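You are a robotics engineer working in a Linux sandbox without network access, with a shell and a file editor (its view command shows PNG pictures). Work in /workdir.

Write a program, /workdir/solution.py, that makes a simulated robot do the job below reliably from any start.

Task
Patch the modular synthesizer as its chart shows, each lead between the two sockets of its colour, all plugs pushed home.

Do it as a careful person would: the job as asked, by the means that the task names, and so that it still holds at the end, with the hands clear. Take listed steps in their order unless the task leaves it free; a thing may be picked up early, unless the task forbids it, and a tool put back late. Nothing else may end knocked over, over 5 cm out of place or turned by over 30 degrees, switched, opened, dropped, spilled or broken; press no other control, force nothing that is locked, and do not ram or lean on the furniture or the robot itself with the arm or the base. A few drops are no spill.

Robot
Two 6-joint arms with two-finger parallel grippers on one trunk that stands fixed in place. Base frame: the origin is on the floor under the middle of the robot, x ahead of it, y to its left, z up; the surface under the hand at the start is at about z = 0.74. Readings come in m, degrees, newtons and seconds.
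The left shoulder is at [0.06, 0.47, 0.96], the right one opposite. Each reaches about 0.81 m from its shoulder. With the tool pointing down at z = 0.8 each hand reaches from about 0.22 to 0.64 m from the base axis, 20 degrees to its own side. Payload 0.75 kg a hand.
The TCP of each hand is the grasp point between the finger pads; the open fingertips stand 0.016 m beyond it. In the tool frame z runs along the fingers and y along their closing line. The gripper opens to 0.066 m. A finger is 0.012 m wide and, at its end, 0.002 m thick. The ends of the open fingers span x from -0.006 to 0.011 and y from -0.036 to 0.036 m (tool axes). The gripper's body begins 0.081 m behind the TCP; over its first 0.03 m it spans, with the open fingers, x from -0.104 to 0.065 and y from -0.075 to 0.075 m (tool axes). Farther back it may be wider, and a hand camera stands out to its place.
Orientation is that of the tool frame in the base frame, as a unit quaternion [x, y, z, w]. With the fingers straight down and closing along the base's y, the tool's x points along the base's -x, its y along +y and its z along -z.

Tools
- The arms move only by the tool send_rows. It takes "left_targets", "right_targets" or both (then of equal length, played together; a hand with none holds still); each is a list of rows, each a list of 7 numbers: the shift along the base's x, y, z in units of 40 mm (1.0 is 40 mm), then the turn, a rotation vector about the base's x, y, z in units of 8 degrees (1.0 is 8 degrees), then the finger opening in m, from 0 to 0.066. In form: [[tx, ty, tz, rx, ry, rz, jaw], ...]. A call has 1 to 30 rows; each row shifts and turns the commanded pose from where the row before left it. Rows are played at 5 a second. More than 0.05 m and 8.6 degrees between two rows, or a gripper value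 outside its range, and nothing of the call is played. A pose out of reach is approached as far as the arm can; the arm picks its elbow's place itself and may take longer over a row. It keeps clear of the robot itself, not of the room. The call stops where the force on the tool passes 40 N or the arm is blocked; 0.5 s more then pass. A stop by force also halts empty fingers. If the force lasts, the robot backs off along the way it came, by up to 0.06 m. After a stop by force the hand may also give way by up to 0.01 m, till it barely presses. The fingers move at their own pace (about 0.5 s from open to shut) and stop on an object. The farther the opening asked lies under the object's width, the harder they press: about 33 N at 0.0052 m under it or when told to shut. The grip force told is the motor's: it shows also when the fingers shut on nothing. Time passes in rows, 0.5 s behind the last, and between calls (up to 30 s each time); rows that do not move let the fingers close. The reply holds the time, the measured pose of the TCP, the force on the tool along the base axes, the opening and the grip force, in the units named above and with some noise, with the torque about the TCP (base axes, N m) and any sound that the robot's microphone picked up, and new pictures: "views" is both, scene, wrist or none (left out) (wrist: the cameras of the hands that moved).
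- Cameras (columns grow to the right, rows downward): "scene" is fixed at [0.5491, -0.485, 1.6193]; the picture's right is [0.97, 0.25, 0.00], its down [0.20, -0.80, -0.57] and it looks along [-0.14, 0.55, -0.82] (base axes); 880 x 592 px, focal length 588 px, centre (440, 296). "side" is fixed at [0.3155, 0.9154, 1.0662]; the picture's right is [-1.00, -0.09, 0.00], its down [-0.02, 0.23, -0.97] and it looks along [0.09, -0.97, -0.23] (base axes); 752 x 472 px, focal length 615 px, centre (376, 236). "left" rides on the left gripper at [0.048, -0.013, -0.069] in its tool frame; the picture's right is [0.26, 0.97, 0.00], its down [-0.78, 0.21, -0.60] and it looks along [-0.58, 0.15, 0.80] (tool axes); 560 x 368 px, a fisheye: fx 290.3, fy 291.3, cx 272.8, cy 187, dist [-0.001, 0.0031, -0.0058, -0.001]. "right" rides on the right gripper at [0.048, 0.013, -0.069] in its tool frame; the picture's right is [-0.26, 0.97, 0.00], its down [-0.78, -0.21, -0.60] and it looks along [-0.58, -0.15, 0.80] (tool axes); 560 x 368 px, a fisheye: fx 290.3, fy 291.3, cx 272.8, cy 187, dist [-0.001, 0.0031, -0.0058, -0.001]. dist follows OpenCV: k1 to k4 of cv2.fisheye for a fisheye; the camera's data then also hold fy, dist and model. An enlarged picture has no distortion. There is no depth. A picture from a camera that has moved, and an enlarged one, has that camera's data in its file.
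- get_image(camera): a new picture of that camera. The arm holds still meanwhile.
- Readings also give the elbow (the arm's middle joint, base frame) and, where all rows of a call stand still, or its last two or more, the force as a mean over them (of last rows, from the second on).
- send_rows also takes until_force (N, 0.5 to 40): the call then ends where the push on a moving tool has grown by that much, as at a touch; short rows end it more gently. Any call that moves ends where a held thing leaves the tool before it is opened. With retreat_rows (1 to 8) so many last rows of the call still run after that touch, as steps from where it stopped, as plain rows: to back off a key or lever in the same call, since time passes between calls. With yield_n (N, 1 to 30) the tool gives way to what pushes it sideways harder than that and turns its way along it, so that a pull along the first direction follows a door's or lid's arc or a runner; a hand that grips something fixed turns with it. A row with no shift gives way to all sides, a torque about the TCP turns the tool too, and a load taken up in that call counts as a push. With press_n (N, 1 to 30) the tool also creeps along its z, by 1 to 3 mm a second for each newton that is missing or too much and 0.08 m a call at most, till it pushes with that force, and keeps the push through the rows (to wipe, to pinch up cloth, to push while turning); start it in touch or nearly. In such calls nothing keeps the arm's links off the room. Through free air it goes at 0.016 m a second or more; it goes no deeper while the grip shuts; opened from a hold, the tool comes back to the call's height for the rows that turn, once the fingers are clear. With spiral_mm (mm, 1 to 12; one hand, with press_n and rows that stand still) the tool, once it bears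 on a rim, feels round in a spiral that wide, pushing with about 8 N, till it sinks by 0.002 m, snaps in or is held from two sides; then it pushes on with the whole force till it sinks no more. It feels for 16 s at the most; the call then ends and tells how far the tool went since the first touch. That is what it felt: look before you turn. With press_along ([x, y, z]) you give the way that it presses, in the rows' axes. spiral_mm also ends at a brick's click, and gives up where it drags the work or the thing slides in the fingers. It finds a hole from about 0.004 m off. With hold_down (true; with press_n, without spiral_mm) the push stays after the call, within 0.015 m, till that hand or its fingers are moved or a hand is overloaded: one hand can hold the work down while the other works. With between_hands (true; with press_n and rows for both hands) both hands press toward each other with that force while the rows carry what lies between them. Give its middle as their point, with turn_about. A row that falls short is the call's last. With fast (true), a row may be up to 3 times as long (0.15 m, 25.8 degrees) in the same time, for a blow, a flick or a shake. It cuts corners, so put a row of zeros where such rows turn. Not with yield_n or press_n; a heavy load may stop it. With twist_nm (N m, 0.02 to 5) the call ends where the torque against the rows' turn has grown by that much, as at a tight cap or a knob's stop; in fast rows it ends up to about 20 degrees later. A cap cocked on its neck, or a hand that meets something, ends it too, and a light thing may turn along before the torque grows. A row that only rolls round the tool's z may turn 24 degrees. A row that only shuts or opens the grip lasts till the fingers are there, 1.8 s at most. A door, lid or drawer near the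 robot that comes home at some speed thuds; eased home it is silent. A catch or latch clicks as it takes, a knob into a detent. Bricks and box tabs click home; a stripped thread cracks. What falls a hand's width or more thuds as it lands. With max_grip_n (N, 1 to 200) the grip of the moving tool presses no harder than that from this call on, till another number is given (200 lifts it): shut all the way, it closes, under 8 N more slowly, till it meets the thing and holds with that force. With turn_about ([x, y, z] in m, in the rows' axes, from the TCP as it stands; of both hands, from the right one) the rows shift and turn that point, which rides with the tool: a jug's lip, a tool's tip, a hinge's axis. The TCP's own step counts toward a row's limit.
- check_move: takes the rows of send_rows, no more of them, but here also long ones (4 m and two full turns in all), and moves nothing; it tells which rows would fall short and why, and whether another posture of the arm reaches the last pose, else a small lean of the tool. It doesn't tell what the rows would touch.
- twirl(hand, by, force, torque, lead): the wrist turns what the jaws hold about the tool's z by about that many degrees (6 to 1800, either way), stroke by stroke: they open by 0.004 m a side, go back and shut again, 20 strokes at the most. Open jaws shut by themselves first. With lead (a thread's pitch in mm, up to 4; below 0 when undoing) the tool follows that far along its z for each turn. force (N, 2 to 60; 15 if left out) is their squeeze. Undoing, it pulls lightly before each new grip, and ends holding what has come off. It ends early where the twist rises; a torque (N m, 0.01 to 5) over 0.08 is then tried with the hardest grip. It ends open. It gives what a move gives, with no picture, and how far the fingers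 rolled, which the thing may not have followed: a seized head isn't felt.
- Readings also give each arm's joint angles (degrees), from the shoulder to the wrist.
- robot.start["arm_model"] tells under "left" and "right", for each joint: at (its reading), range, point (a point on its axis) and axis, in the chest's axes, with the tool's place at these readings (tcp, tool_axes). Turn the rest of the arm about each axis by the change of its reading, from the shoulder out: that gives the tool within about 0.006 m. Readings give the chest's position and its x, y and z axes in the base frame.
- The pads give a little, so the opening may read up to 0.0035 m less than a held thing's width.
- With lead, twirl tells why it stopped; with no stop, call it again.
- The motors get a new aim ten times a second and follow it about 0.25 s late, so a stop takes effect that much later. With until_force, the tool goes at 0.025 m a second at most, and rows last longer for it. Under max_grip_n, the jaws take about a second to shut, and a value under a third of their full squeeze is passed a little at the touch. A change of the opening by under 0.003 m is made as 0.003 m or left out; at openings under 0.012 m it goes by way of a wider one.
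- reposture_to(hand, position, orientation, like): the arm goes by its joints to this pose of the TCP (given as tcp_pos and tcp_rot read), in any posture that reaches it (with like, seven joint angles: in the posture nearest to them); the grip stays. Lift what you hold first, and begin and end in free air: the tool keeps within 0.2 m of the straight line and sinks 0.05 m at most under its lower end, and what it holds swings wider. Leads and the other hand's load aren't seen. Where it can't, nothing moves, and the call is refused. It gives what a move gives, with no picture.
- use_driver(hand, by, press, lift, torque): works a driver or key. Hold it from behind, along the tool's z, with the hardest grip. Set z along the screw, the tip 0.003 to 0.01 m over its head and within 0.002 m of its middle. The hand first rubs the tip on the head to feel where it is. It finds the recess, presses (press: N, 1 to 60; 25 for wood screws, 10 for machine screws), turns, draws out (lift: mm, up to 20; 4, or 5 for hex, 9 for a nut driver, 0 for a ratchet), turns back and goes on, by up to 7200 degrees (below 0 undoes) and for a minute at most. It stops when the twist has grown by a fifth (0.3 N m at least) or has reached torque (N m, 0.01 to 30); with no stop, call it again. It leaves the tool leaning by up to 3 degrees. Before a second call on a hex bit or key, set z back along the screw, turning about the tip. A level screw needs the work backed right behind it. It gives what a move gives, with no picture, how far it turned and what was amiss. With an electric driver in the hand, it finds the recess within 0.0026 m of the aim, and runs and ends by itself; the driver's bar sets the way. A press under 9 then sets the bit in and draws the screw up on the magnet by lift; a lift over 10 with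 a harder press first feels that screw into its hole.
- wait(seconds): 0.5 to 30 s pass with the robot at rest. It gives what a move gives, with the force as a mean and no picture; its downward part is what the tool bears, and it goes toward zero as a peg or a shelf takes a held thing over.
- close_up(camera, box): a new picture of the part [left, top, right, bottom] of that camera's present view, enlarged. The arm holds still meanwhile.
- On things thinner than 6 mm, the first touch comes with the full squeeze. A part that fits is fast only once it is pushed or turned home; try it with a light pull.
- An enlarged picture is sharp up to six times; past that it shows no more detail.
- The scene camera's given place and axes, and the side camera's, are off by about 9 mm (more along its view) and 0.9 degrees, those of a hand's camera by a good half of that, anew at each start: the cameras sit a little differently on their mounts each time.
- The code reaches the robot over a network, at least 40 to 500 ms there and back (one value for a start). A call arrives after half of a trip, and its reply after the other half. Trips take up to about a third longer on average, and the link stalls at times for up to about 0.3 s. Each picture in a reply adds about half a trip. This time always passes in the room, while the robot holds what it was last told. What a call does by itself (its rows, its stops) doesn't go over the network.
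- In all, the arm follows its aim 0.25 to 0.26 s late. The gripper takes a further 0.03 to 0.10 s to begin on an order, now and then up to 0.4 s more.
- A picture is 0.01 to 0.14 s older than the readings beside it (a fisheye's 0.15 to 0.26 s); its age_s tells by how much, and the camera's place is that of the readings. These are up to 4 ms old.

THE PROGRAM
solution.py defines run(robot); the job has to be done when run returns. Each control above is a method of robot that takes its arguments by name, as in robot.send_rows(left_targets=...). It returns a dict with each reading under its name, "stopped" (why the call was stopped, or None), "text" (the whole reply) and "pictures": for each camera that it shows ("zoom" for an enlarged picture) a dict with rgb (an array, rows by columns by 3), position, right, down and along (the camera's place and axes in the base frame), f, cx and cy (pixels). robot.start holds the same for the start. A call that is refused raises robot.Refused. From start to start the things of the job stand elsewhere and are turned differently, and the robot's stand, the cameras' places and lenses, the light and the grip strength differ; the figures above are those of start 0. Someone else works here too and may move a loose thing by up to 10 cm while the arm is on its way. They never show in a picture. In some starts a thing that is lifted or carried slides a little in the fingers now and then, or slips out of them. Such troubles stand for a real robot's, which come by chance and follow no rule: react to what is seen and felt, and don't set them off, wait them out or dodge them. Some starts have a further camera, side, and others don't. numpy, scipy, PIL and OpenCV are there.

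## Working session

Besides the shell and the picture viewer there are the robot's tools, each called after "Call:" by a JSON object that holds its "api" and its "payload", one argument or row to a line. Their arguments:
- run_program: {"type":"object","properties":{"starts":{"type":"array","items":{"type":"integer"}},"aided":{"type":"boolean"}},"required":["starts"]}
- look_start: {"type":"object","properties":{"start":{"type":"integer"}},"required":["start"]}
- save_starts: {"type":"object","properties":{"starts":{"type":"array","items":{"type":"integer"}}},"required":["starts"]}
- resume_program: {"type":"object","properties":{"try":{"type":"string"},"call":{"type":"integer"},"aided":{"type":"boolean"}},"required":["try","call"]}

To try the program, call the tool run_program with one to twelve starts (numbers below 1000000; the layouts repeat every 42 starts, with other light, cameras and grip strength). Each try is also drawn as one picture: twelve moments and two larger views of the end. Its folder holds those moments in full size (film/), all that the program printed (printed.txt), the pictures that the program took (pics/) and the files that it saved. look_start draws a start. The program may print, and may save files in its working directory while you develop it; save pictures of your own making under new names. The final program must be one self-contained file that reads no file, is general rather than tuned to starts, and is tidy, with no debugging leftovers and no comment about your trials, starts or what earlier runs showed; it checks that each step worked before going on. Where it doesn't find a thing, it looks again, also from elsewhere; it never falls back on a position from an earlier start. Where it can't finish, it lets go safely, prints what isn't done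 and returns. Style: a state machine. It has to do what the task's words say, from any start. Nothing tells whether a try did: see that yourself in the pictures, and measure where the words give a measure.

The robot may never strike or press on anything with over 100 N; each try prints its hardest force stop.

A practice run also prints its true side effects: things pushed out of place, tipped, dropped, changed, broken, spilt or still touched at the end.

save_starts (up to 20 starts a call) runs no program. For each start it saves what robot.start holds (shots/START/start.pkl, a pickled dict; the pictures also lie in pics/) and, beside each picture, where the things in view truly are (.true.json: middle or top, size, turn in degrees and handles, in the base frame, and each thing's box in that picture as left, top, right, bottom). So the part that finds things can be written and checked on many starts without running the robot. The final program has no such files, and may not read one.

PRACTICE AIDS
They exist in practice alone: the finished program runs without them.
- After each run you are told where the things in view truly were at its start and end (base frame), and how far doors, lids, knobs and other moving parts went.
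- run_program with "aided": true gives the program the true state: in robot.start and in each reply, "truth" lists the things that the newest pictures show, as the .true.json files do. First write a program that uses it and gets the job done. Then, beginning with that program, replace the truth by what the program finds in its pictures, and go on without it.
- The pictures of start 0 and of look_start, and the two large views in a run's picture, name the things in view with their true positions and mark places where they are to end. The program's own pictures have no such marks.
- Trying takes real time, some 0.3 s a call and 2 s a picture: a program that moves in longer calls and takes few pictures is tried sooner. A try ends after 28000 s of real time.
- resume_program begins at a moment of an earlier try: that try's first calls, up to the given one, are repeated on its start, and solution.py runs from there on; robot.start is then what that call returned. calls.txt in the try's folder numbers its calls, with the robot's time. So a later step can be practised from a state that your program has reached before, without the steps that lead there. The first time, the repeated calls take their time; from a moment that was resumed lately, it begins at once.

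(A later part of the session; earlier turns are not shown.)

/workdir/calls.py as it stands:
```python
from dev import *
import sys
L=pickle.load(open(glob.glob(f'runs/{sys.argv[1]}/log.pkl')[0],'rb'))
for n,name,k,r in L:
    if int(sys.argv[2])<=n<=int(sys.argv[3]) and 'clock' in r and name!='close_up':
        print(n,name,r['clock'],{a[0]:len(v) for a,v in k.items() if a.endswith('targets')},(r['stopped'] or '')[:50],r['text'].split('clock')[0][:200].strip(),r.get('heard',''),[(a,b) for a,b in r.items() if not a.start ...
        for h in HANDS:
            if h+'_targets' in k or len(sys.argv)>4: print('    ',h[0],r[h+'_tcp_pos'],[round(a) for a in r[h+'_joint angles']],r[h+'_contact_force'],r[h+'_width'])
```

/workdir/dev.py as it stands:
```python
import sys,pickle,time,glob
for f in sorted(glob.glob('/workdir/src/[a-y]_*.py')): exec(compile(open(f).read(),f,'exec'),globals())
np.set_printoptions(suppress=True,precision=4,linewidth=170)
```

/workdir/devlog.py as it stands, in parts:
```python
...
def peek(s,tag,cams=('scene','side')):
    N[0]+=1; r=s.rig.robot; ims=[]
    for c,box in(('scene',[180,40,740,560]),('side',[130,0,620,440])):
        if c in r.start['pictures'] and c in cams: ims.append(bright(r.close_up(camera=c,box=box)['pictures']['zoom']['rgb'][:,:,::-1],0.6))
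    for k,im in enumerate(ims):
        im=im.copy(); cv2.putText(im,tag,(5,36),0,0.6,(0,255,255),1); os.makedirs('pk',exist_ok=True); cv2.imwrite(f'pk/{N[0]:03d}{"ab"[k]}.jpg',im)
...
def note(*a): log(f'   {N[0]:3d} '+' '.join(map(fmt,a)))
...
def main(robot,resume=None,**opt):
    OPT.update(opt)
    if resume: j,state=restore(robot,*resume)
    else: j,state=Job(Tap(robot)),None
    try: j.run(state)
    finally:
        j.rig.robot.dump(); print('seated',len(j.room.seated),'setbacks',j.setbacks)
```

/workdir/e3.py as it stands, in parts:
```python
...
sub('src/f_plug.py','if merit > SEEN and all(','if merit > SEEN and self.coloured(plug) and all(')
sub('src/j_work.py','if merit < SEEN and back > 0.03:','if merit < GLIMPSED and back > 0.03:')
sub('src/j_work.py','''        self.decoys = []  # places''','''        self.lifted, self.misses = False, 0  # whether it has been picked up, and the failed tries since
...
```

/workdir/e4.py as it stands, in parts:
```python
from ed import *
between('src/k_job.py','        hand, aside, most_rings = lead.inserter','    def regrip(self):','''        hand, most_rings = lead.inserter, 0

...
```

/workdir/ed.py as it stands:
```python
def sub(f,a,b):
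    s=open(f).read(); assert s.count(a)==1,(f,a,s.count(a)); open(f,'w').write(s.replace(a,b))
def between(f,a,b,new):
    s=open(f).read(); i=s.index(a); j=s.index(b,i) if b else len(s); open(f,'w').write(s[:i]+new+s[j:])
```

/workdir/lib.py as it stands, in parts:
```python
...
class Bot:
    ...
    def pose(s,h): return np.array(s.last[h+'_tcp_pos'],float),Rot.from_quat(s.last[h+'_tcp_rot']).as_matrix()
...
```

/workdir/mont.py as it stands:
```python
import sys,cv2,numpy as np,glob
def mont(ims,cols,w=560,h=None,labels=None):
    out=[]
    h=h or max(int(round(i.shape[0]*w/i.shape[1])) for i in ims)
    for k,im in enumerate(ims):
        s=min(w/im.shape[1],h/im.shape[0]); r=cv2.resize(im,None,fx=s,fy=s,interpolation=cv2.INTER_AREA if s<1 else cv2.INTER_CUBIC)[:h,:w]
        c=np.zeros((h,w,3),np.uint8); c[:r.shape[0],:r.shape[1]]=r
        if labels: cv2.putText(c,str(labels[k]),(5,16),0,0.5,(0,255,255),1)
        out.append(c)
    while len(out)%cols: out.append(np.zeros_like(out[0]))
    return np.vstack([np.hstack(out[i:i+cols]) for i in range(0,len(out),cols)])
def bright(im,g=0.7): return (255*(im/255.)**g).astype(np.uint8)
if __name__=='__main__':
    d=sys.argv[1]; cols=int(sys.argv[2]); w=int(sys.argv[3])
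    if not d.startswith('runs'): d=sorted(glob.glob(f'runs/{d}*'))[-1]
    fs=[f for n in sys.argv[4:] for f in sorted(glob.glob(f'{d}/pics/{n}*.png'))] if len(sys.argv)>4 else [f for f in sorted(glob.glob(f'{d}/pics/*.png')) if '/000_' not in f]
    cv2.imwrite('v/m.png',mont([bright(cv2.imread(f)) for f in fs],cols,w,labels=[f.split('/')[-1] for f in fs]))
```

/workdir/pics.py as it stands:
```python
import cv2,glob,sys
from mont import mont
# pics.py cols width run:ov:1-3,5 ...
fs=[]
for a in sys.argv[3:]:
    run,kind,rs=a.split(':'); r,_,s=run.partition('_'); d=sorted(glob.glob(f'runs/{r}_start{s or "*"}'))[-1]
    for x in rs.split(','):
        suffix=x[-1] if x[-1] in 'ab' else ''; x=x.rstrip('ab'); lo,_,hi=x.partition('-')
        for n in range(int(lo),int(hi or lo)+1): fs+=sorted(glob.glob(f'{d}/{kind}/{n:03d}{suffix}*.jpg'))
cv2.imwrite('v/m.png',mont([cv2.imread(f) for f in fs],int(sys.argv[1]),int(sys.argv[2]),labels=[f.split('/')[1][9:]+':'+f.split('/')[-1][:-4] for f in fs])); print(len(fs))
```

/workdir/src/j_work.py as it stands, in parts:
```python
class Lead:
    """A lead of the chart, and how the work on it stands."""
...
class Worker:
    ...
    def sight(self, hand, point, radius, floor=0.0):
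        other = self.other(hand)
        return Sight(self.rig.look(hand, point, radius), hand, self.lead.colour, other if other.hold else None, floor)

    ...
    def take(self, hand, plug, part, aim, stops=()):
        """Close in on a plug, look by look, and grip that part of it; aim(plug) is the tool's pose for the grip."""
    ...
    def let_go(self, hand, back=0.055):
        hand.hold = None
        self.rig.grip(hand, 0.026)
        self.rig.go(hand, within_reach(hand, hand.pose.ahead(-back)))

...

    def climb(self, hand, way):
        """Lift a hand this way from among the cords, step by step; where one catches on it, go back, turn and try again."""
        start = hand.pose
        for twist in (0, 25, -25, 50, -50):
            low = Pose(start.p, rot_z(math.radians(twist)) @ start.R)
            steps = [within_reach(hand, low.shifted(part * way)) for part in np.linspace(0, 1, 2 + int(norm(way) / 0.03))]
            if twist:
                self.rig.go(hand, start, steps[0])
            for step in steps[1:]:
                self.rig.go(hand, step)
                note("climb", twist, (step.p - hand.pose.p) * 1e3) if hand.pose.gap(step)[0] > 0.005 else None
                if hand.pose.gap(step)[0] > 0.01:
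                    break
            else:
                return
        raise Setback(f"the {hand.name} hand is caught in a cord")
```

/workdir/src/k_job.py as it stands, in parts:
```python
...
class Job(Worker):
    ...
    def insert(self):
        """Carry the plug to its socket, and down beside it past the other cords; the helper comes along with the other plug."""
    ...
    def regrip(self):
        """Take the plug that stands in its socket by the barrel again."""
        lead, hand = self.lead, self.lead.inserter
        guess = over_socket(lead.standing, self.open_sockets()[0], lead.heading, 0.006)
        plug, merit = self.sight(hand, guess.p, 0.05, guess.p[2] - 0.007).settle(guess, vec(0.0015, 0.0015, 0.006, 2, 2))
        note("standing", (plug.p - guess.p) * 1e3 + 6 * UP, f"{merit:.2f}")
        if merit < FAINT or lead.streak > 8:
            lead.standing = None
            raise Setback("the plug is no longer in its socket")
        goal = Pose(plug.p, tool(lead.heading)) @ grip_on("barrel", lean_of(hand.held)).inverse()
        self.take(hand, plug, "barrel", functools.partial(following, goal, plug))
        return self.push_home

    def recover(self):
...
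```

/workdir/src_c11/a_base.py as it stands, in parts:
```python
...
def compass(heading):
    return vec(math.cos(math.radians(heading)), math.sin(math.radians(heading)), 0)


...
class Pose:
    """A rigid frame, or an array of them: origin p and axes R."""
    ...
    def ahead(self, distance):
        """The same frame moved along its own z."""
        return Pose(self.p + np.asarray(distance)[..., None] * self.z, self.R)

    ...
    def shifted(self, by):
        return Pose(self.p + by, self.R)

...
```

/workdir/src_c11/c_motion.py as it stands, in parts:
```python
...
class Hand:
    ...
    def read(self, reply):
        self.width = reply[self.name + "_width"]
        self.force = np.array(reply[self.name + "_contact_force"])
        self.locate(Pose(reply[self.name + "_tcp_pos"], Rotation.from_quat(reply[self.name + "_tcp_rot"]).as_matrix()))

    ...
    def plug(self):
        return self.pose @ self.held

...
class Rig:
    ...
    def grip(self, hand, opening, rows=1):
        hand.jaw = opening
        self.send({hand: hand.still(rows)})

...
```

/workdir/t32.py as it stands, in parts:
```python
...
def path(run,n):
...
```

```bash
cd /workdir && python3 pics.py 4 400 033_29:ov:245-248 033_29:pk:246 033_24:ov:91-96 | cat; sed -n '/^268 push_home/,/^301/p' runs/033_start24/notes.txt
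```

```text
10
268 push_home white t=458 real=782
    94 push 17 [1.2 -2.1 4.4] 0
    94 push 21 [-0.3 0.3 -3.1] 0
    94 push 24 [-0.1 1.0 -4.0] 0
!! 274 push_home: the plug has not snapped home
276 recover white t=474 real=820
280 regrip white t=478 real=827
    96 standing [0.8 -1.6 5.7] 0.43
    97 take 0.0 [-1.26 0.04 -0.32] 0.18
    97 width 12.3
284 push_home white t=482 real=836
    97 push 17 [0.9 -1.9 4.2] 0
    97 push 21 [1.0 -1.6 3.3] 0
    97 push 24 [1.0 -1.7 0.8] 0
    97 push 27 [0.8 -1.8 -4.6] 0
!! 291 push_home: the plug has not snapped home
293 recover white t=501 real=873
297 regrip white t=505 real=876
    99 standing [0.8 -1.6 6.1] 0.63
   100 take 0.0 [-0.1 2.1 1.4] 0.18
   100 width 12.6
301 push_home white t=508 real=883
```

View /workdir/v/m.png

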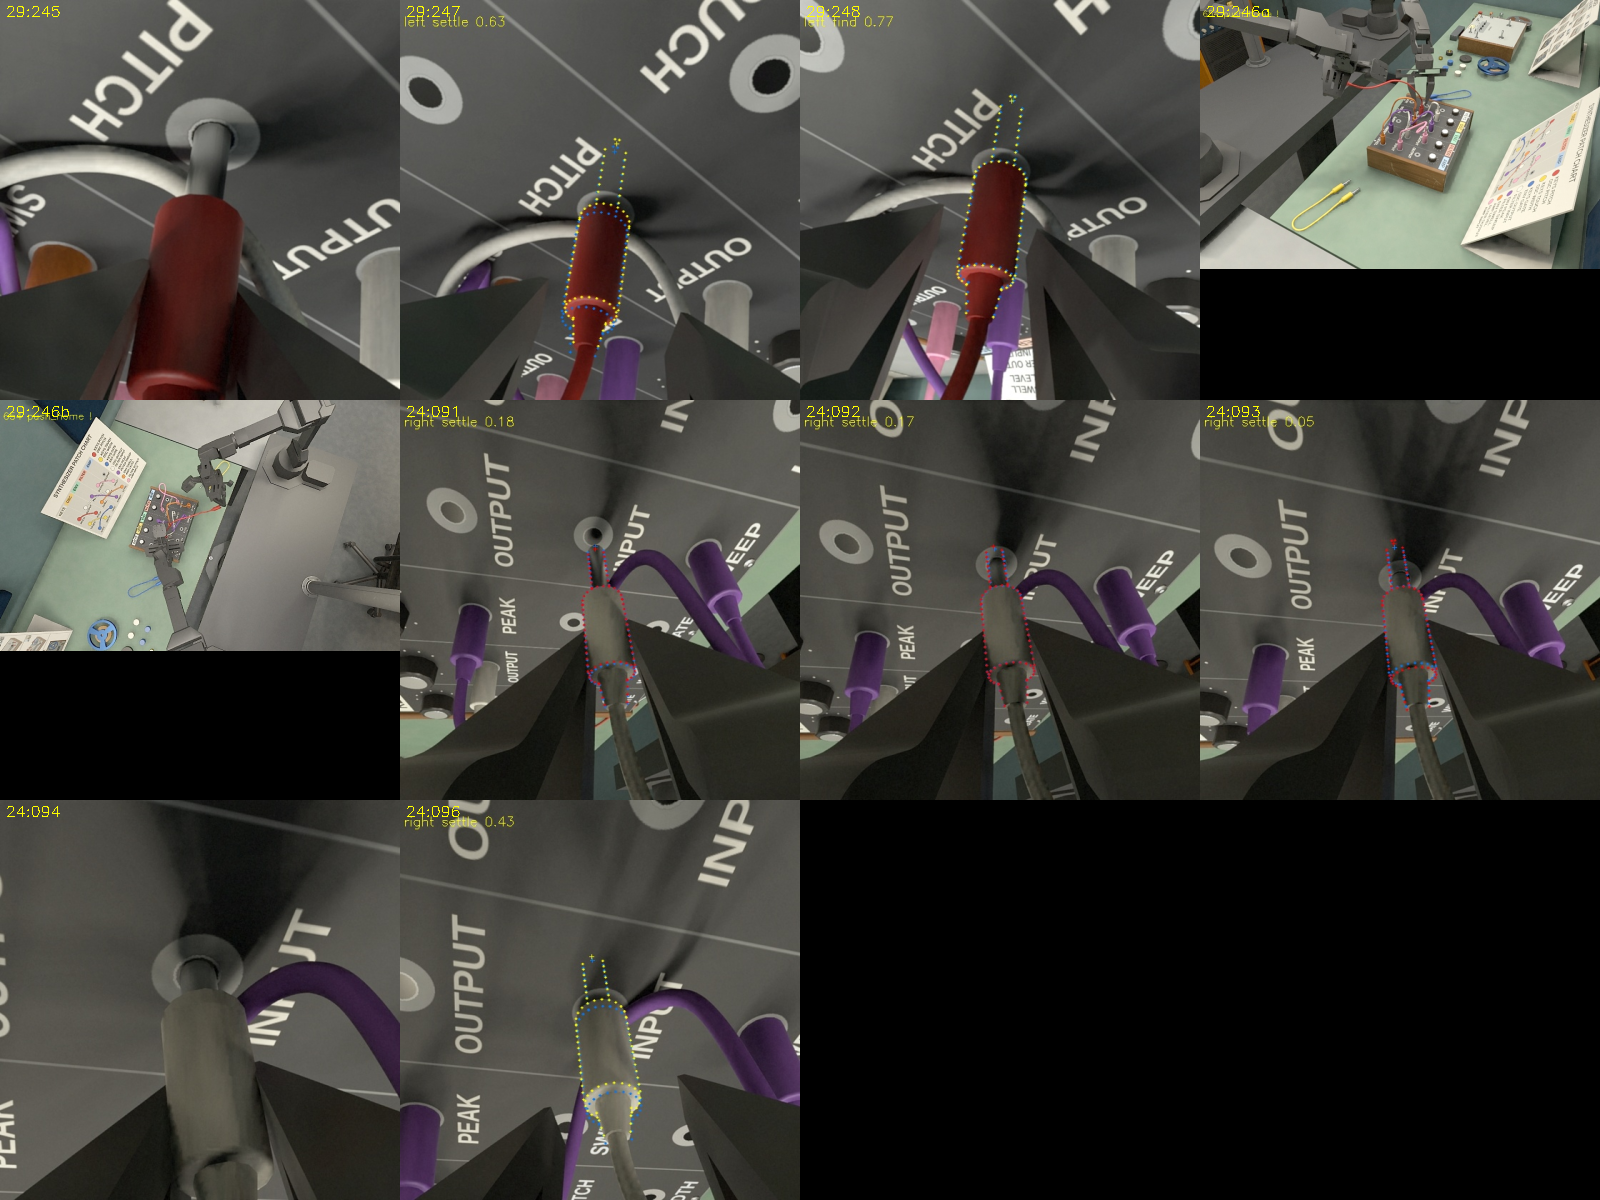

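```bash
cd /workdir && cat > e5.py <<'EOF'
from ed import *
sub('src/j_work.py','''    def climb(self, hand, way):''','''    def comb(self, hand, foot, axes, way):
        """Draw the open fingertips this way along the panel, past the foot of a plug, to take a trapped cord from under it."""
        low = Pose(foot - axes @ vec(FINGER_X + FINGER_HALF, 0, FINGER_TIP), axes)
        first, last = low.shifted(-0.014 * way), low.shifted(0.02 * way)
        self.rig.grip(hand, 0.021)
        self.rig.go(hand, first.ahead(-0.04), first, speed=0.5)
        self.peek('comb a') if hasattr(self,'peek') else None
        note("comb", (hand.pose.p - first.p) * 1e3, hand.force); self.sight(hand, foot, 0.05)
        self.rig.go(hand, last, speed=0.3)
        note("comb", (hand.pose.p - last.p) * 1e3, hand.force); self.sight(hand, foot, 0.05)
        self.rig.go(hand, last.ahead(-0.04), speed=0.5)
        self.sight(hand, foot, 0.05)

    def climb(self, hand, way):''')
sub('src/k_job.py','''        self.take(hand, plug, "barrel", functools.partial(following, goal, plug))
        return self.push_home
''','''        way = compass(lead.heading) * (1 if lead.streak % 2 else -1)
        self.comb(hand, vec(*plug.p[:2], guess.p[2] - 0.006), goal.R, way)
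        self.rig.grip(hand, 0.026)
        self.take(hand, plug, "barrel", functools.partial(following, goal, plug))
        return self.push_home
''')
EOF
python3 e5.py; cat >> devlog.py <<'EOF'
Lead.lifted=False; Lead.misses=0
EOF
cat > solution.py <<'EOF'
import sys; sys.path.insert(0,'/workdir')
from devlog import *
def run(robot): main(robot,resume=('033_start29',658),peek=('push_home',),stop=lambda j,n:j.setbacks>14 or n=='hand_over')
EOF
```

```text
(no output)
```

Call:
{"api": "resume_program", "payload": {
  "try": "033_start29",
  "call": 658
}}

```text
start 29: the program ran to its end; ended at 1143 s after 37 calls; force stops 1, the hardest at 40 N; side effects: sy red b is still touched; picture: runs/034_start29/film.png
truly, at the start (base frame, m): red synthesizer lead middle [0.303, 0.315, 0.743]; red synthesizer plug middle [0.279, 0.215, 0.747], turned 33.0 degrees; red synthesizer plug middle [0.319, 0.214, 0.747], turned 150.0 degrees; yellow synthesizer lead middle [0.341, -0.383, 0.743]; yellow synthesizer plug middle [0.353, -0.282, 0.747], turned 108.0 degrees; yellow synthesizer plug middle [0.391, -0.294, 0.747], turned 38.0 degrees; blue synthesizer lead middle [0.446, 0.315, 0.745]; blue synthesizer plug middle [0.403, 0.222, 0.747], turned 165.0 degrees; blue synthesizer plug middle [0.435, 0.215, 0.747], turned 166.0 degrees; white synthesizer lead middle [0.484, -0.353, 0.743]; white synthesizer plug middle [0.444, -0.259, 0.747], turned 138.0 degrees; white synthesizer plug middle [0.483, -0.251, 0.747], turned 68.0 degrees; purple synthesizer lead middle [0.454, 0.296, 0.747]; purple synthesizer plug middle [0.471, 0.202, 0.75], turned -140.0 degrees; purple synthesizer plug middle [0.497, 0.205, 0.747], turned -149.0 degrees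; orange synthesizer lead middle [0.621, -0.358, 0.743]
truly, at the end (base frame, m): red synthesizer lead middle [0.392, -0.043, 0.935]; red synthesizer plug middle [0.448, 0.024, 0.821], turned 60.0 degrees; red synthesizer plug middle [0.275, -0.14, 0.981], turned 149.0 degrees; yellow synthesizer lead middle [0.341, -0.383, 0.743]; yellow synthesizer plug middle [0.353, -0.282, 0.747], turned 108.0 degrees; yellow synthesizer plug middle [0.391, -0.294, 0.747], turned 38.0 degrees; blue synthesizer lead middle [0.481, 0.284, 0.743]; blue synthesizer plug middle [0.402, 0.22, 0.747], turned -23.0 degrees; blue synthesizer plug middle [0.422, 0.205, 0.747], turned -32.0 degrees; white synthesizer lead middle [0.445, -0.004, 0.859]; white synthesizer plug middle [0.5, 0.027, 0.821], turned -109.0 degrees; white synthesizer plug middle [0.455, -0.083, 0.821], turned 71.0 degrees; purple synthesizer lead middle [0.439, -0.038, 0.86]; purple synthesizer plug middle [0.503, -0.027, 0.821], turned -95.0 degrees; purple synthesizer plug middle [0.403, -0.087, 0.821], turned 155.0 degrees; orange synthesizer lead middle [0.438, -0.088, 0.911]
regrip: stopped in row 6 (left hand): the force on the tool passed its limit at 40 N
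seated 9 setbacks 6
```

```bash
cd /workdir && cat runs/034_start29/notes.txt; python3 calls.py 034_start29 658 675 | cut -c1-200; python3 pics.py 4 400 034_29:ov:247-262
```

```text
658 regrip red t=0 real=1300
   247 standing [-0.0 0.6 3.4] 0.77
   248 comb [-0.4 -1.4 3.7] [-7.2 7.5 3.7]
!! 665 regrip: stopped in row 6 (left hand): the force on the tool passed its limit at 40 N
667 recover red t=1112 real=1313
669 regrip red t=1115 real=1319
   251 standing [-0.8 0.7 3.9] 0.76
   252 comb [0.9 1.3 3.9] [-8.5 9.3 6.7]
   253 comb [-3.5 -5.3 4.0] [9.3 -12.8 -1.8]
   256 take 0.0 [8.9 1.8 1.9] 0.70
   257 take 0.0 [-1.8 2.3 0.7] 0.74
   257 width 12.9
685 push_home red t=1130 real=1361
   257 push 17 [-1.5 -0.6 1.5] 1
   257 climb 0 [-6.2 -7.2 -0.4]
695 hand_over red t=1143 real=1388
660 send_rows 1108.0 {'l': 1}    []
     l [0.4306, 0.0558, 0.8788] [46, 28, 0, 90, 11, 33, -23] [5.1, -4.6, -5.9] 0.0206
661 send_rows 1110.0 {'l': 7}    []
     l [0.4403, 0.0353, 0.8334] [46, 36, 0, 87, 16, 28, -29] [-7.2, 7.5, 3.7] 0.0206
665 send_rows 1112.0 {'l': 8} stopped in row 6 (left hand): the force on the too   [('stops so far', '1, the hardest at 40 N')]
     l [0.4523, 0.0193, 0.8318] [47, 40, 0, 80, 14, 30, -26] [9.5, -9.7, 0.3] 0.0206
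668 send_rows 1114.0 {'l': 1}    [('stops so far', '1, the hardest at 40 N')]
     l [0.4524, 0.0194, 0.8318] [47, 40, 0, 80, 14, 30, -26] [1.6, -0.7, -0.1] 0.0255
669 send_rows 1115.3 {'l': 4}    [('stops so far', '1, the hardest at 40 N')]
     l [0.4428, 0.0364, 0.8522] [46, 35, 0, 85, 14, 31, -26] [9.9, -11.3, -6.7] 0.0259
671 send_rows 1116.5 {'l': 1}    [('stops so far', '1, the hardest at 40 N')]
     l [0.4424, 0.0368, 0.8523] [46, 34, 0, 85, 14, 31, -26] [7.1, -9.2, -5.1] 0.0206
672 send_rows 1118.4 {'l': 7}    [('stops so far', '1, the hardest at 40 N')]
     l [0.455, 0.0141, 0.8334] [47, 40, 0, 79, 13, 31, -24] [-8.5, 9.3, 6.7] 0.0206
8
```

View /workdir/v/m.png

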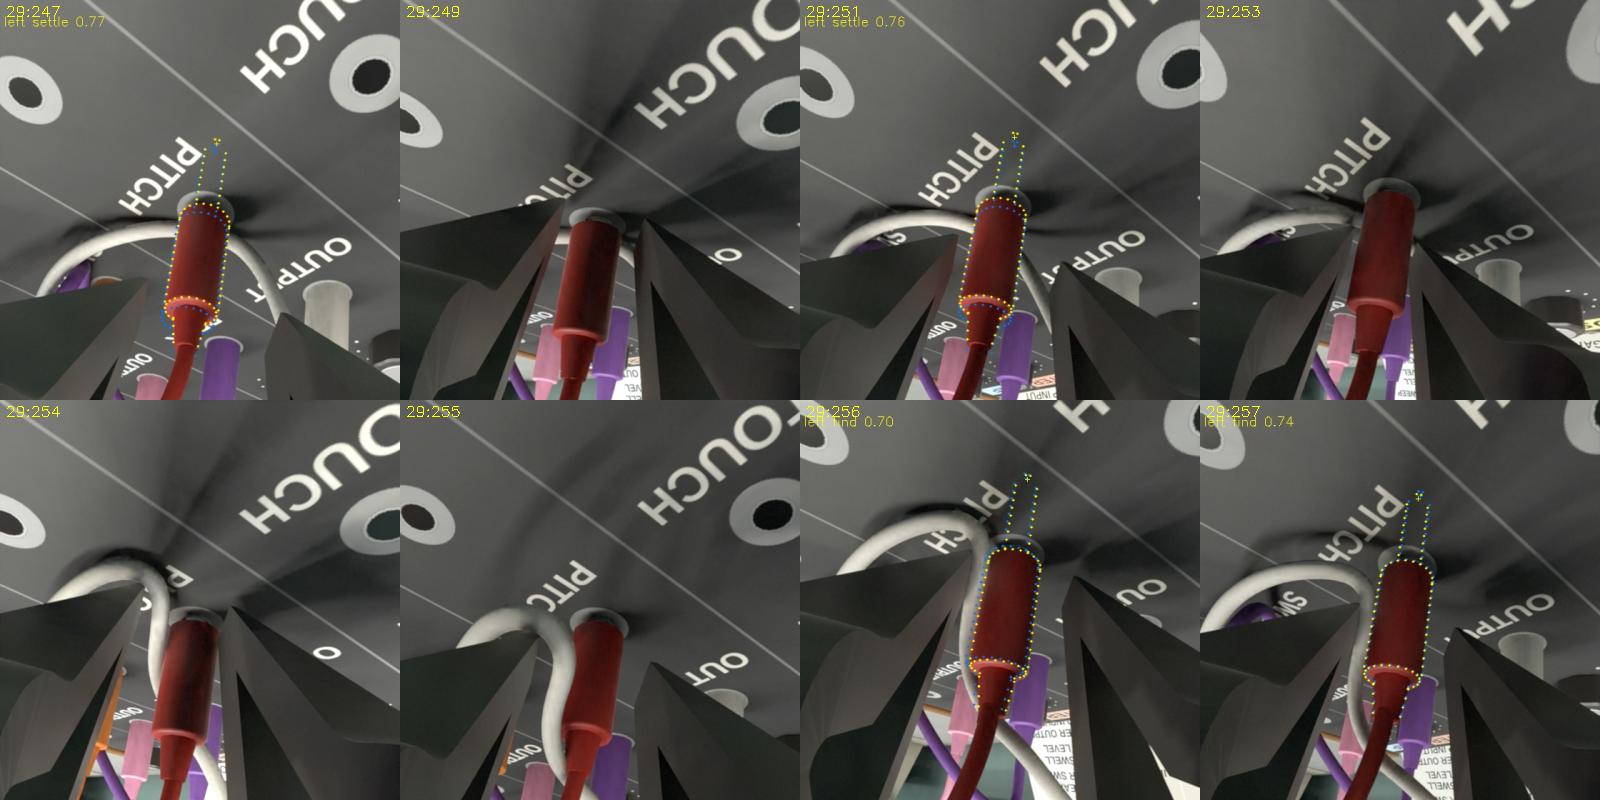

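```bash
cd /workdir && cat > e6.py <<'EOF'
from ed import *
between('src/j_work.py','    def comb(self','    def climb(self','''    def comb(self, hand, foot, axes, way):
        """Draw the open fingertips this way just over the panel, past the foot of a plug, to take a cord from under it."""
        first = Pose(foot + 0.001 * UP - 0.014 * way - axes @ vec(FINGER_X + FINGER_HALF, 0, FINGER_TIP), axes)
        self.rig.grip(hand, 0.021)
        self.rig.go(hand, first.ahead(-0.04), first, speed=0.5)
        note("comb", (hand.pose.p - first.p) * 1e3, hand.force); self.sight(hand, foot, 0.05)
        first = first.shifted((hand.pose.p[2] - first.p[2] + 0.002) * UP)
        self.rig.go(hand, first, first.shifted(0.034 * way), speed=0.3)
        note("comb", (hand.pose.p - first.p - 0.034 * way) * 1e3, hand.force); self.sight(hand, foot, 0.05)
        self.let_go(hand, 0.03)

''')
sub('src/k_job.py','''        self.rig.grip(hand, 0.026)
        self.take(hand, plug, "barrel"''','''        self.take(hand, plug, "barrel"''')
EOF
python3 e6.py; for r in 033_start49 033_start22 033_start24 032_start19; do grep -H "regrip\|standing" runs/$r/notes.txt | cut -c1-100; done
cat > solution.py <<'EOF'
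import sys; sys.path.insert(0,'/workdir')
from devlog import *
def run(robot):
    n=int(open('/workdir/resume.txt').read().split()[1]); r=open('/workdir/resume.txt').read().split()[0]
    main(robot,resume=(r,n),peek=('push_home',),stop=lambda j,s:j.setbacks>14 or s in('hand_over','pick'))
EOF
echo 033_start29 658 > resume.txt
```

```text
runs/033_start49/notes.txt:695 regrip red t=1161 real=1959
runs/033_start49/notes.txt:   261 standing [-0.5 0.9 4.3] 0.89
runs/033_start49/notes.txt:711 regrip red t=1185 real=1994
runs/033_start49/notes.txt:   264 standing [-0.5 0.8 4.4] 0.83
runs/033_start49/notes.txt:727 regrip red t=1209 real=2031
runs/033_start49/notes.txt:   267 standing [-0.8 0.7 4.8] 0.86
runs/033_start49/notes.txt:850 regrip yellow t=1402 real=2364
runs/033_start49/notes.txt:   310 standing [-0.4 0.8 4.6] 0.94
runs/033_start49/notes.txt:866 regrip yellow t=1426 real=2415
runs/033_start49/notes.txt:   313 standing [-0.6 0.9 4.5] 0.94
runs/033_start22/notes.txt:254 regrip white t=485 real=754
runs/033_start22/notes.txt:    86 standing [-0.4 -0.9 6.2] 0.54
runs/033_start24/notes.txt:280 regrip white t=478 real=827
runs/033_start24/notes.txt:    96 standing [0.8 -1.6 5.7] 0.43
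runs/033_start24/notes.txt:297 regrip white t=505 real=876
runs/033_start24/notes.txt:    99 standing [0.8 -1.6 6.1] 0.63
runs/032_start19/notes.txt:476 regrip orange t=792 real=1558
runs/032_start19/notes.txt:   166 standing [-0.4 0.1 3.6] 0.55
```

Call:
{"api": "resume_program", "payload": {
  "try": "033_start29",
  "call": 658
}}

```text
start 29: the program ran to its end; ended at 1132 s after 21 calls; force stops 0; side effects: sy red b is still touched; picture: runs/035_start29/film.png
truly, at the start (base frame, m): red synthesizer lead middle [0.303, 0.315, 0.743]; red synthesizer plug middle [0.279, 0.215, 0.747], turned 33.0 degrees; red synthesizer plug middle [0.319, 0.214, 0.747], turned 150.0 degrees; yellow synthesizer lead middle [0.341, -0.383, 0.743]; yellow synthesizer plug middle [0.353, -0.282, 0.747], turned 108.0 degrees; yellow synthesizer plug middle [0.391, -0.294, 0.747], turned 38.0 degrees; blue synthesizer lead middle [0.446, 0.315, 0.745]; blue synthesizer plug middle [0.403, 0.222, 0.747], turned 165.0 degrees; blue synthesizer plug middle [0.435, 0.215, 0.747], turned 166.0 degrees; white synthesizer lead middle [0.484, -0.353, 0.743]; white synthesizer plug middle [0.444, -0.259, 0.747], turned 138.0 degrees; white synthesizer plug middle [0.483, -0.251, 0.747], turned 68.0 degrees; purple synthesizer lead middle [0.454, 0.296, 0.747]; purple synthesizer plug middle [0.471, 0.202, 0.75], turned -140.0 degrees; purple synthesizer plug middle [0.497, 0.205, 0.747], turned -149.0 degrees; orange synthesizer lead middle [0.621, -0.358, 0.743]
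truly, at the end (base frame, m): red synthesizer lead middle [0.392, -0.043, 0.935]; red synthesizer plug middle [0.448, 0.024, 0.821], turned 58.0 degrees; red synthesizer plug middle [0.275, -0.14, 0.981], turned 149.0 degrees; yellow synthesizer lead middle [0.341, -0.383, 0.743]; yellow synthesizer plug middle [0.353, -0.282, 0.747], turned 108.0 degrees; yellow synthesizer plug middle [0.391, -0.294, 0.747], turned 38.0 degrees; blue synthesizer lead middle [0.481, 0.284, 0.743]; blue synthesizer plug middle [0.402, 0.22, 0.747], turned -23.0 degrees; blue synthesizer plug middle [0.422, 0.205, 0.747], turned -32.0 degrees; white synthesizer lead middle [0.453, -0.012, 0.854]; white synthesizer plug middle [0.5, 0.027, 0.821], turned -110.0 degrees; white synthesizer plug middle [0.455, -0.084, 0.821], turned 72.0 degrees; purple synthesizer lead middle [0.44, -0.038, 0.855]; purple synthesizer plug middle [0.503, -0.027, 0.821], turned -95.0 degrees; purple synthesizer plug middle [0.403, -0.087, 0.821], turned 155.0 degrees; orange synthesizer lead middle [0.438, -0.088, 0.911]
seated 9 setbacks 5
```

```bash
cd /workdir && cat runs/035_start29/notes.txt; echo 033_start49 695 > resume.txt
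```

```text
658 regrip red t=0 real=1
   247 standing [0.0 0.5 3.4] 0.75
   247 comb [-0.7 -2.2 3.5] [-7.7 7.8 3.2]
   248 comb [-1.19 -0.08 -0.98] [-10.4 11.9 2.5]
   250 take 0.0 [-1.4 0.7 -1.7] 0.83
   250 width 12.6
669 push_home red t=1118 real=26
   250 push 17 [-1.6 0.7 0.6] 1
679 hand_over red t=1132 real=47
```

Call:
{"api": "resume_program", "payload": {
  "try": "033_start49",
  "call": 695
}}

```text
start 49: the program ran to its end; ended at 1186 s after 21 calls; force stops 0; side effects: none; picture: runs/036_start49/film.png
truly, at the start (base frame, m): red synthesizer lead middle [0.257, 0.303, 0.743]; red synthesizer plug middle [0.298, 0.21, 0.747], turned -146.0 degrees; red synthesizer plug middle [0.33, 0.233, 0.747], turned -146.0 degrees; yellow synthesizer lead middle [0.287, -0.292, 0.743]; yellow synthesizer plug middle [0.284, -0.19, 0.747], turned 117.0 degrees; yellow synthesizer plug middle [0.324, -0.197, 0.747], turned 46.0 degrees; blue synthesizer lead middle [0.411, 0.344, 0.743]; blue synthesizer plug middle [0.391, 0.244, 0.747], turned 35.0 degrees; blue synthesizer plug middle [0.431, 0.244, 0.747], turned 152.0 degrees; white synthesizer lead middle [0.461, -0.301, 0.743]; white synthesizer plug middle [0.427, -0.205, 0.747], turned 134.0 degrees; white synthesizer plug middle [0.467, -0.199, 0.747], turned 64.0 degrees; purple synthesizer lead middle [0.498, 0.37, 0.743]; purple synthesizer plug middle [0.478, 0.27, 0.747], turned 36.0 degrees; purple synthesizer plug middle [0.518, 0.27, 0.747], turned 153.0 degrees; orange synthesizer lead middle [0.529, -0.32, 0.743]
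truly, at the end (base frame, m): red synthesizer lead middle [0.521, 0.084, 0.855]; red synthesizer plug middle [0.497, 0.081, 0.821], turned 65.0 degrees; red synthesizer plug middle [0.556, 0.127, 0.821], turned 65.0 degrees; yellow synthesizer lead middle [0.287, -0.292, 0.743]; yellow synthesizer plug middle [0.284, -0.19, 0.747], turned 117.0 degrees; yellow synthesizer plug middle [0.324, -0.197, 0.747], turned 46.0 degrees; blue synthesizer lead middle [0.411, 0.344, 0.743]; blue synthesizer plug middle [0.391, 0.244, 0.747], turned 35.0 degrees; blue synthesizer plug middle [0.431, 0.244, 0.747], turned 152.0 degrees; white synthesizer lead middle [0.497, 0.021, 0.891]; white synthesizer plug middle [0.549, 0.073, 0.821], turned -109.0 degrees; white synthesizer plug middle [0.483, -0.027, 0.821], turned 51.0 degrees; purple synthesizer lead middle [0.503, -0.024, 0.888]; purple synthesizer plug middle [0.541, 0.02, 0.821], turned 60.0 degrees; purple synthesizer plug middle [0.431, -0.02, 0.821], turned 99.0 degrees; orange synthesizer lead middle [0.483, -0.041, 0.9]
seated 10 setbacks 3
```

```bash
cd /workdir && cat runs/036_start49/notes.txt; cat src/g_panel.py
```

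```text
695 regrip red t=0 real=1920
   261 standing [-0.4 0.8 4.4] 0.91
   261 comb [1.5 2.0 2.5] [-7.6 7.8 2.3]
   262 comb [1.8 -0.0 2.3] [-10.4 8.7 2.8]
   264 take 0.0 [0.6 1.6 -0.2] 0.83
   264 width 12.7
706 push_home red t=1172 real=1951
   264 push 17 [-1.4 0.6 1.0] 1
716 pick yellow t=1186 real=1971
# The panel's frame has its origin on the middle socket, x toward the knobs and z up.
TABLE_Z, PANEL_Z = 0.74, 0.816
COLUMN_PITCH, ROW_PITCH, RING_RADIUS, HOLE_RADIUS = 0.055, 0.05284, 0.008, 0.0037
SOCKETS = {(column, row): vec((1 - row) * ROW_PITCH, (2 - column) * COLUMN_PITCH, 0)
           for column in range(5) for row in range(3)}


def gray_of(camera):
    return cv2.cvtColor(camera.rgb, cv2.COLOR_RGB2GRAY)


def ring_response(gray, step):
    """How much each spot of a top view looks like the middle of a bright socket ring on the dark panel."""
    n = int(0.0115 / step)
    rows, columns = np.mgrid[-n:n + 1, -n:n + 1] * step
    radius, angle = np.hypot(rows, columns), np.arctan2(rows, columns)
    light, contrasts = np.log(gray.astype(np.float32) + 12), []
    for k in range(6):
        sector = np.cos(angle - k * math.pi / 3) > 0.8
        ring, around = (((radius > low) & (radius < high) & sector).astype(np.float32)
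                        for low, high in ((0.0045, 0.0076), (0.0086, 0.0114)))
        contrasts.append(cv2.filter2D(light, -1, ring / ring.sum() - around / around.sum()))
    return np.clip(np.mean(contrasts, 0) - np.std(contrasts, 0), 0, 1)


def summit(values):
    """The position, finer than a cell, and the height of a map's top; no height where it lies on the border."""
    i, j = np.unravel_index(values.argmax(), values.shape)
    if not (0 < i < values.shape[0] - 1 and 0 < j < values.shape[1] - 1):
        return vec(i, j), 0.0
    fine = [0.5 * (a - c) / min(a - 2 * b + c, -1e-9) for a, b, c in (values[i - 1:i + 2, j], values[i, j - 1:j + 2])]
    return vec(i, j) + fine, float(values[i, j])


def solve_pose(camera, pose, points, pixels, sway=0.03, lean=0.1):
    """The pose near a guess that puts its points on the pixels, and each point's miss in pixels."""
    def moved(x):
        return Pose(pose.p + x[:3], turn(x[3:]) @ pose.R)

    def misses(x):
        return np.r_[(camera.project(moved(x).world(points)) - pixels).ravel(), x[:3] / sway, x[3:] / lean]

    best = least_squares(misses, np.zeros(6), loss="soft_l1", x_scale=[1e-3] * 3 + [1e-2] * 3)
    return moved(best.x), np.linalg.norm(best.fun[:-6].reshape(-1, 2), axis=1)


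def find_rings(camera):
    """The panel's pose from a picture of all its sockets, and how many rings bear it out."""
    gray, step = gray_of(camera), 0.001
    points = plane_points(Pose((0.43, 0, PANEL_Z), np.eye(3)), 0.25, 0.4, step)
    votes = cv2.dilate(ring_response(camera.sample(gray, points), step), np.ones((9, 9)))
    votes, points = np.pad(np.minimum(votes, 0.45)[::3, ::3], 60), points[::3, ::3]
    grid, (height, width), best = np.array(list(SOCKETS.values())), points.shape[:2], -1
    for yaw, scale in itertools.product(np.radians(np.arange(-44, 45, 2)), np.linspace(0.92, 1.08, 5)):
        cells = 60 + np.round(grid @ rot_z(yaw).T * scale / (3 * step)).astype(int)
        tally = sum(votes[i:i + height, j:j + width] for i, j, _ in cells)
        if tally.max() > best:
            best, middle = tally.max(), points[np.unravel_index(tally.argmax(), tally.shape)]
            pose = Pose(camera.pose.p + (middle - camera.pose.p) / scale, rot_z(yaw))
    return fit_rings(camera, pose, grid, (0.012, 0.005, 0.003))


def fit_rings(camera, pose, sockets, reaches, least=6, lean=0.1):
    """The panel's pose near a guess, from the rings of these sockets, and how many of them bear it out."""
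    gray = gray_of(camera)
    for reach in reaches:
        found, pixels = [], []
        for socket in sockets:
            patch = plane_points(Pose(pose.world(socket), pose.R), reach + 0.012, reach + 0.012, 0.0005)
            place, strength = summit(ring_response(camera.sample(gray, patch), 0.0005)[24:-24, 24:-24])
            if strength > 0.12:
                found.append(socket)
                pixels.append(camera.project(pose.world(socket + np.r_[place * 0.0005 - reach, 0])))
        if len(found) < least:
            return pose, 0
        pose, misses = solve_pose(camera, pose, np.array(found), np.array(pixels), lean=lean)
    return pose, int((misses < 2).sum())


def behind_plug(plug, eye, points):
    """Which of the points a plug hides from the eye."""
    centres = plug.ahead(np.linspace(PIN_LENGTH, -PLUG_BACK, 18)).p - eye
    radii = np.where(np.arange(18) < 7, PIN_RADIUS + 0.001, BARREL_RADIUS + 0.0015)
    return (length(np.cross(unit(points - eye)[:, None], centres)) < radii).any(1)


def trace_rings(sight, panel, sockets, plugs, pivot):
    """The panel's pose from the edges of the rings in a near view, and how many rings' worth of edge bear it out."""
    spokes = np.array([compass(angle) for angle in range(0, 360, 18)])
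    rims = np.concatenate([SOCKETS[socket] + radius * spokes for socket in sockets for radius in (RING_RADIUS, HOLE_RADIUS)])
    shown = sight.visible(panel.world(rims))
    for plug in plugs:
        shown &= ~behind_plug(plug, sight.eye, panel.world(rims))
    if shown.sum() < 20:
        return panel, 0.0
    rims, tangents = rims[shown], np.resize(np.cross(UP, spokes), rims.shape)[shown] @ panel.R.T
    sigma, pixels_per_metre = vec(0.005, 0.005, 0.004, 0.012, 0.012, 0.02), sight.camera.focal[0] / norm(pivot - sight.eye)
    steps = np.array([(x, y, 0, 0, 0, 0) for x, y in itertools.product(np.linspace(-0.009, 0.009, 7), repeat=2)])
    for reach, keep in ((0.002, 6), (0.001, 2), (0.0006, 1)):
        points = nudged(panel, steps, pivot).spread(rims)
        step, support = sight.edges.pull(panel.R, points, tangents, True, pivot, np.diag(sigma ** -2), steps,
                                         max(3, round(reach * pixels_per_metre)))
        order = np.argsort(-support.sum(1))[:keep]
        steps, rings = (steps + step)[order], support[order[0]].sum() / 40
    return nudged(panel, steps[0], pivot), rings


def solve_offsets(views, hands):
    """Find the joints' offsets that make all views of the level panel agree; returns the panel's pose.

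    A view holds a hand, its joint readings and the panel's pose in its tool frame.
    """
    spread = np.tile((0.01, 0.015, 0.015, 0.04, 0.04, 0.04), len(hands))

    def panel_at(x):
        return Pose((x[0], x[1], PANEL_Z), rot_z(x[2]))

    def misses(x):
        panel, offsets, found = panel_at(x), x[3:].reshape(-1, 6), [x[3:] / spread]
        for hand, q, seen in views:
            there = hand.arm.forward(q + offsets[hands.index(hand)]) @ seen
            found += [(there.p - panel.p) / 0.0015, rotvec_of(there.R @ panel.R.T) / 0.005]
        return np.concatenate(found)

    best = least_squares(misses, np.r_[0.43, np.zeros(2 + len(spread))], loss="soft_l1", f_scale=2).x
    for hand, offsets in zip(hands, best[3:].reshape(-1, 6)):
        hand.q, hand.offsets = hand.q + offsets - hand.offsets, offsets
        hand.pose = hand.arm.forward(hand.q)
    return panel_at(best)
```

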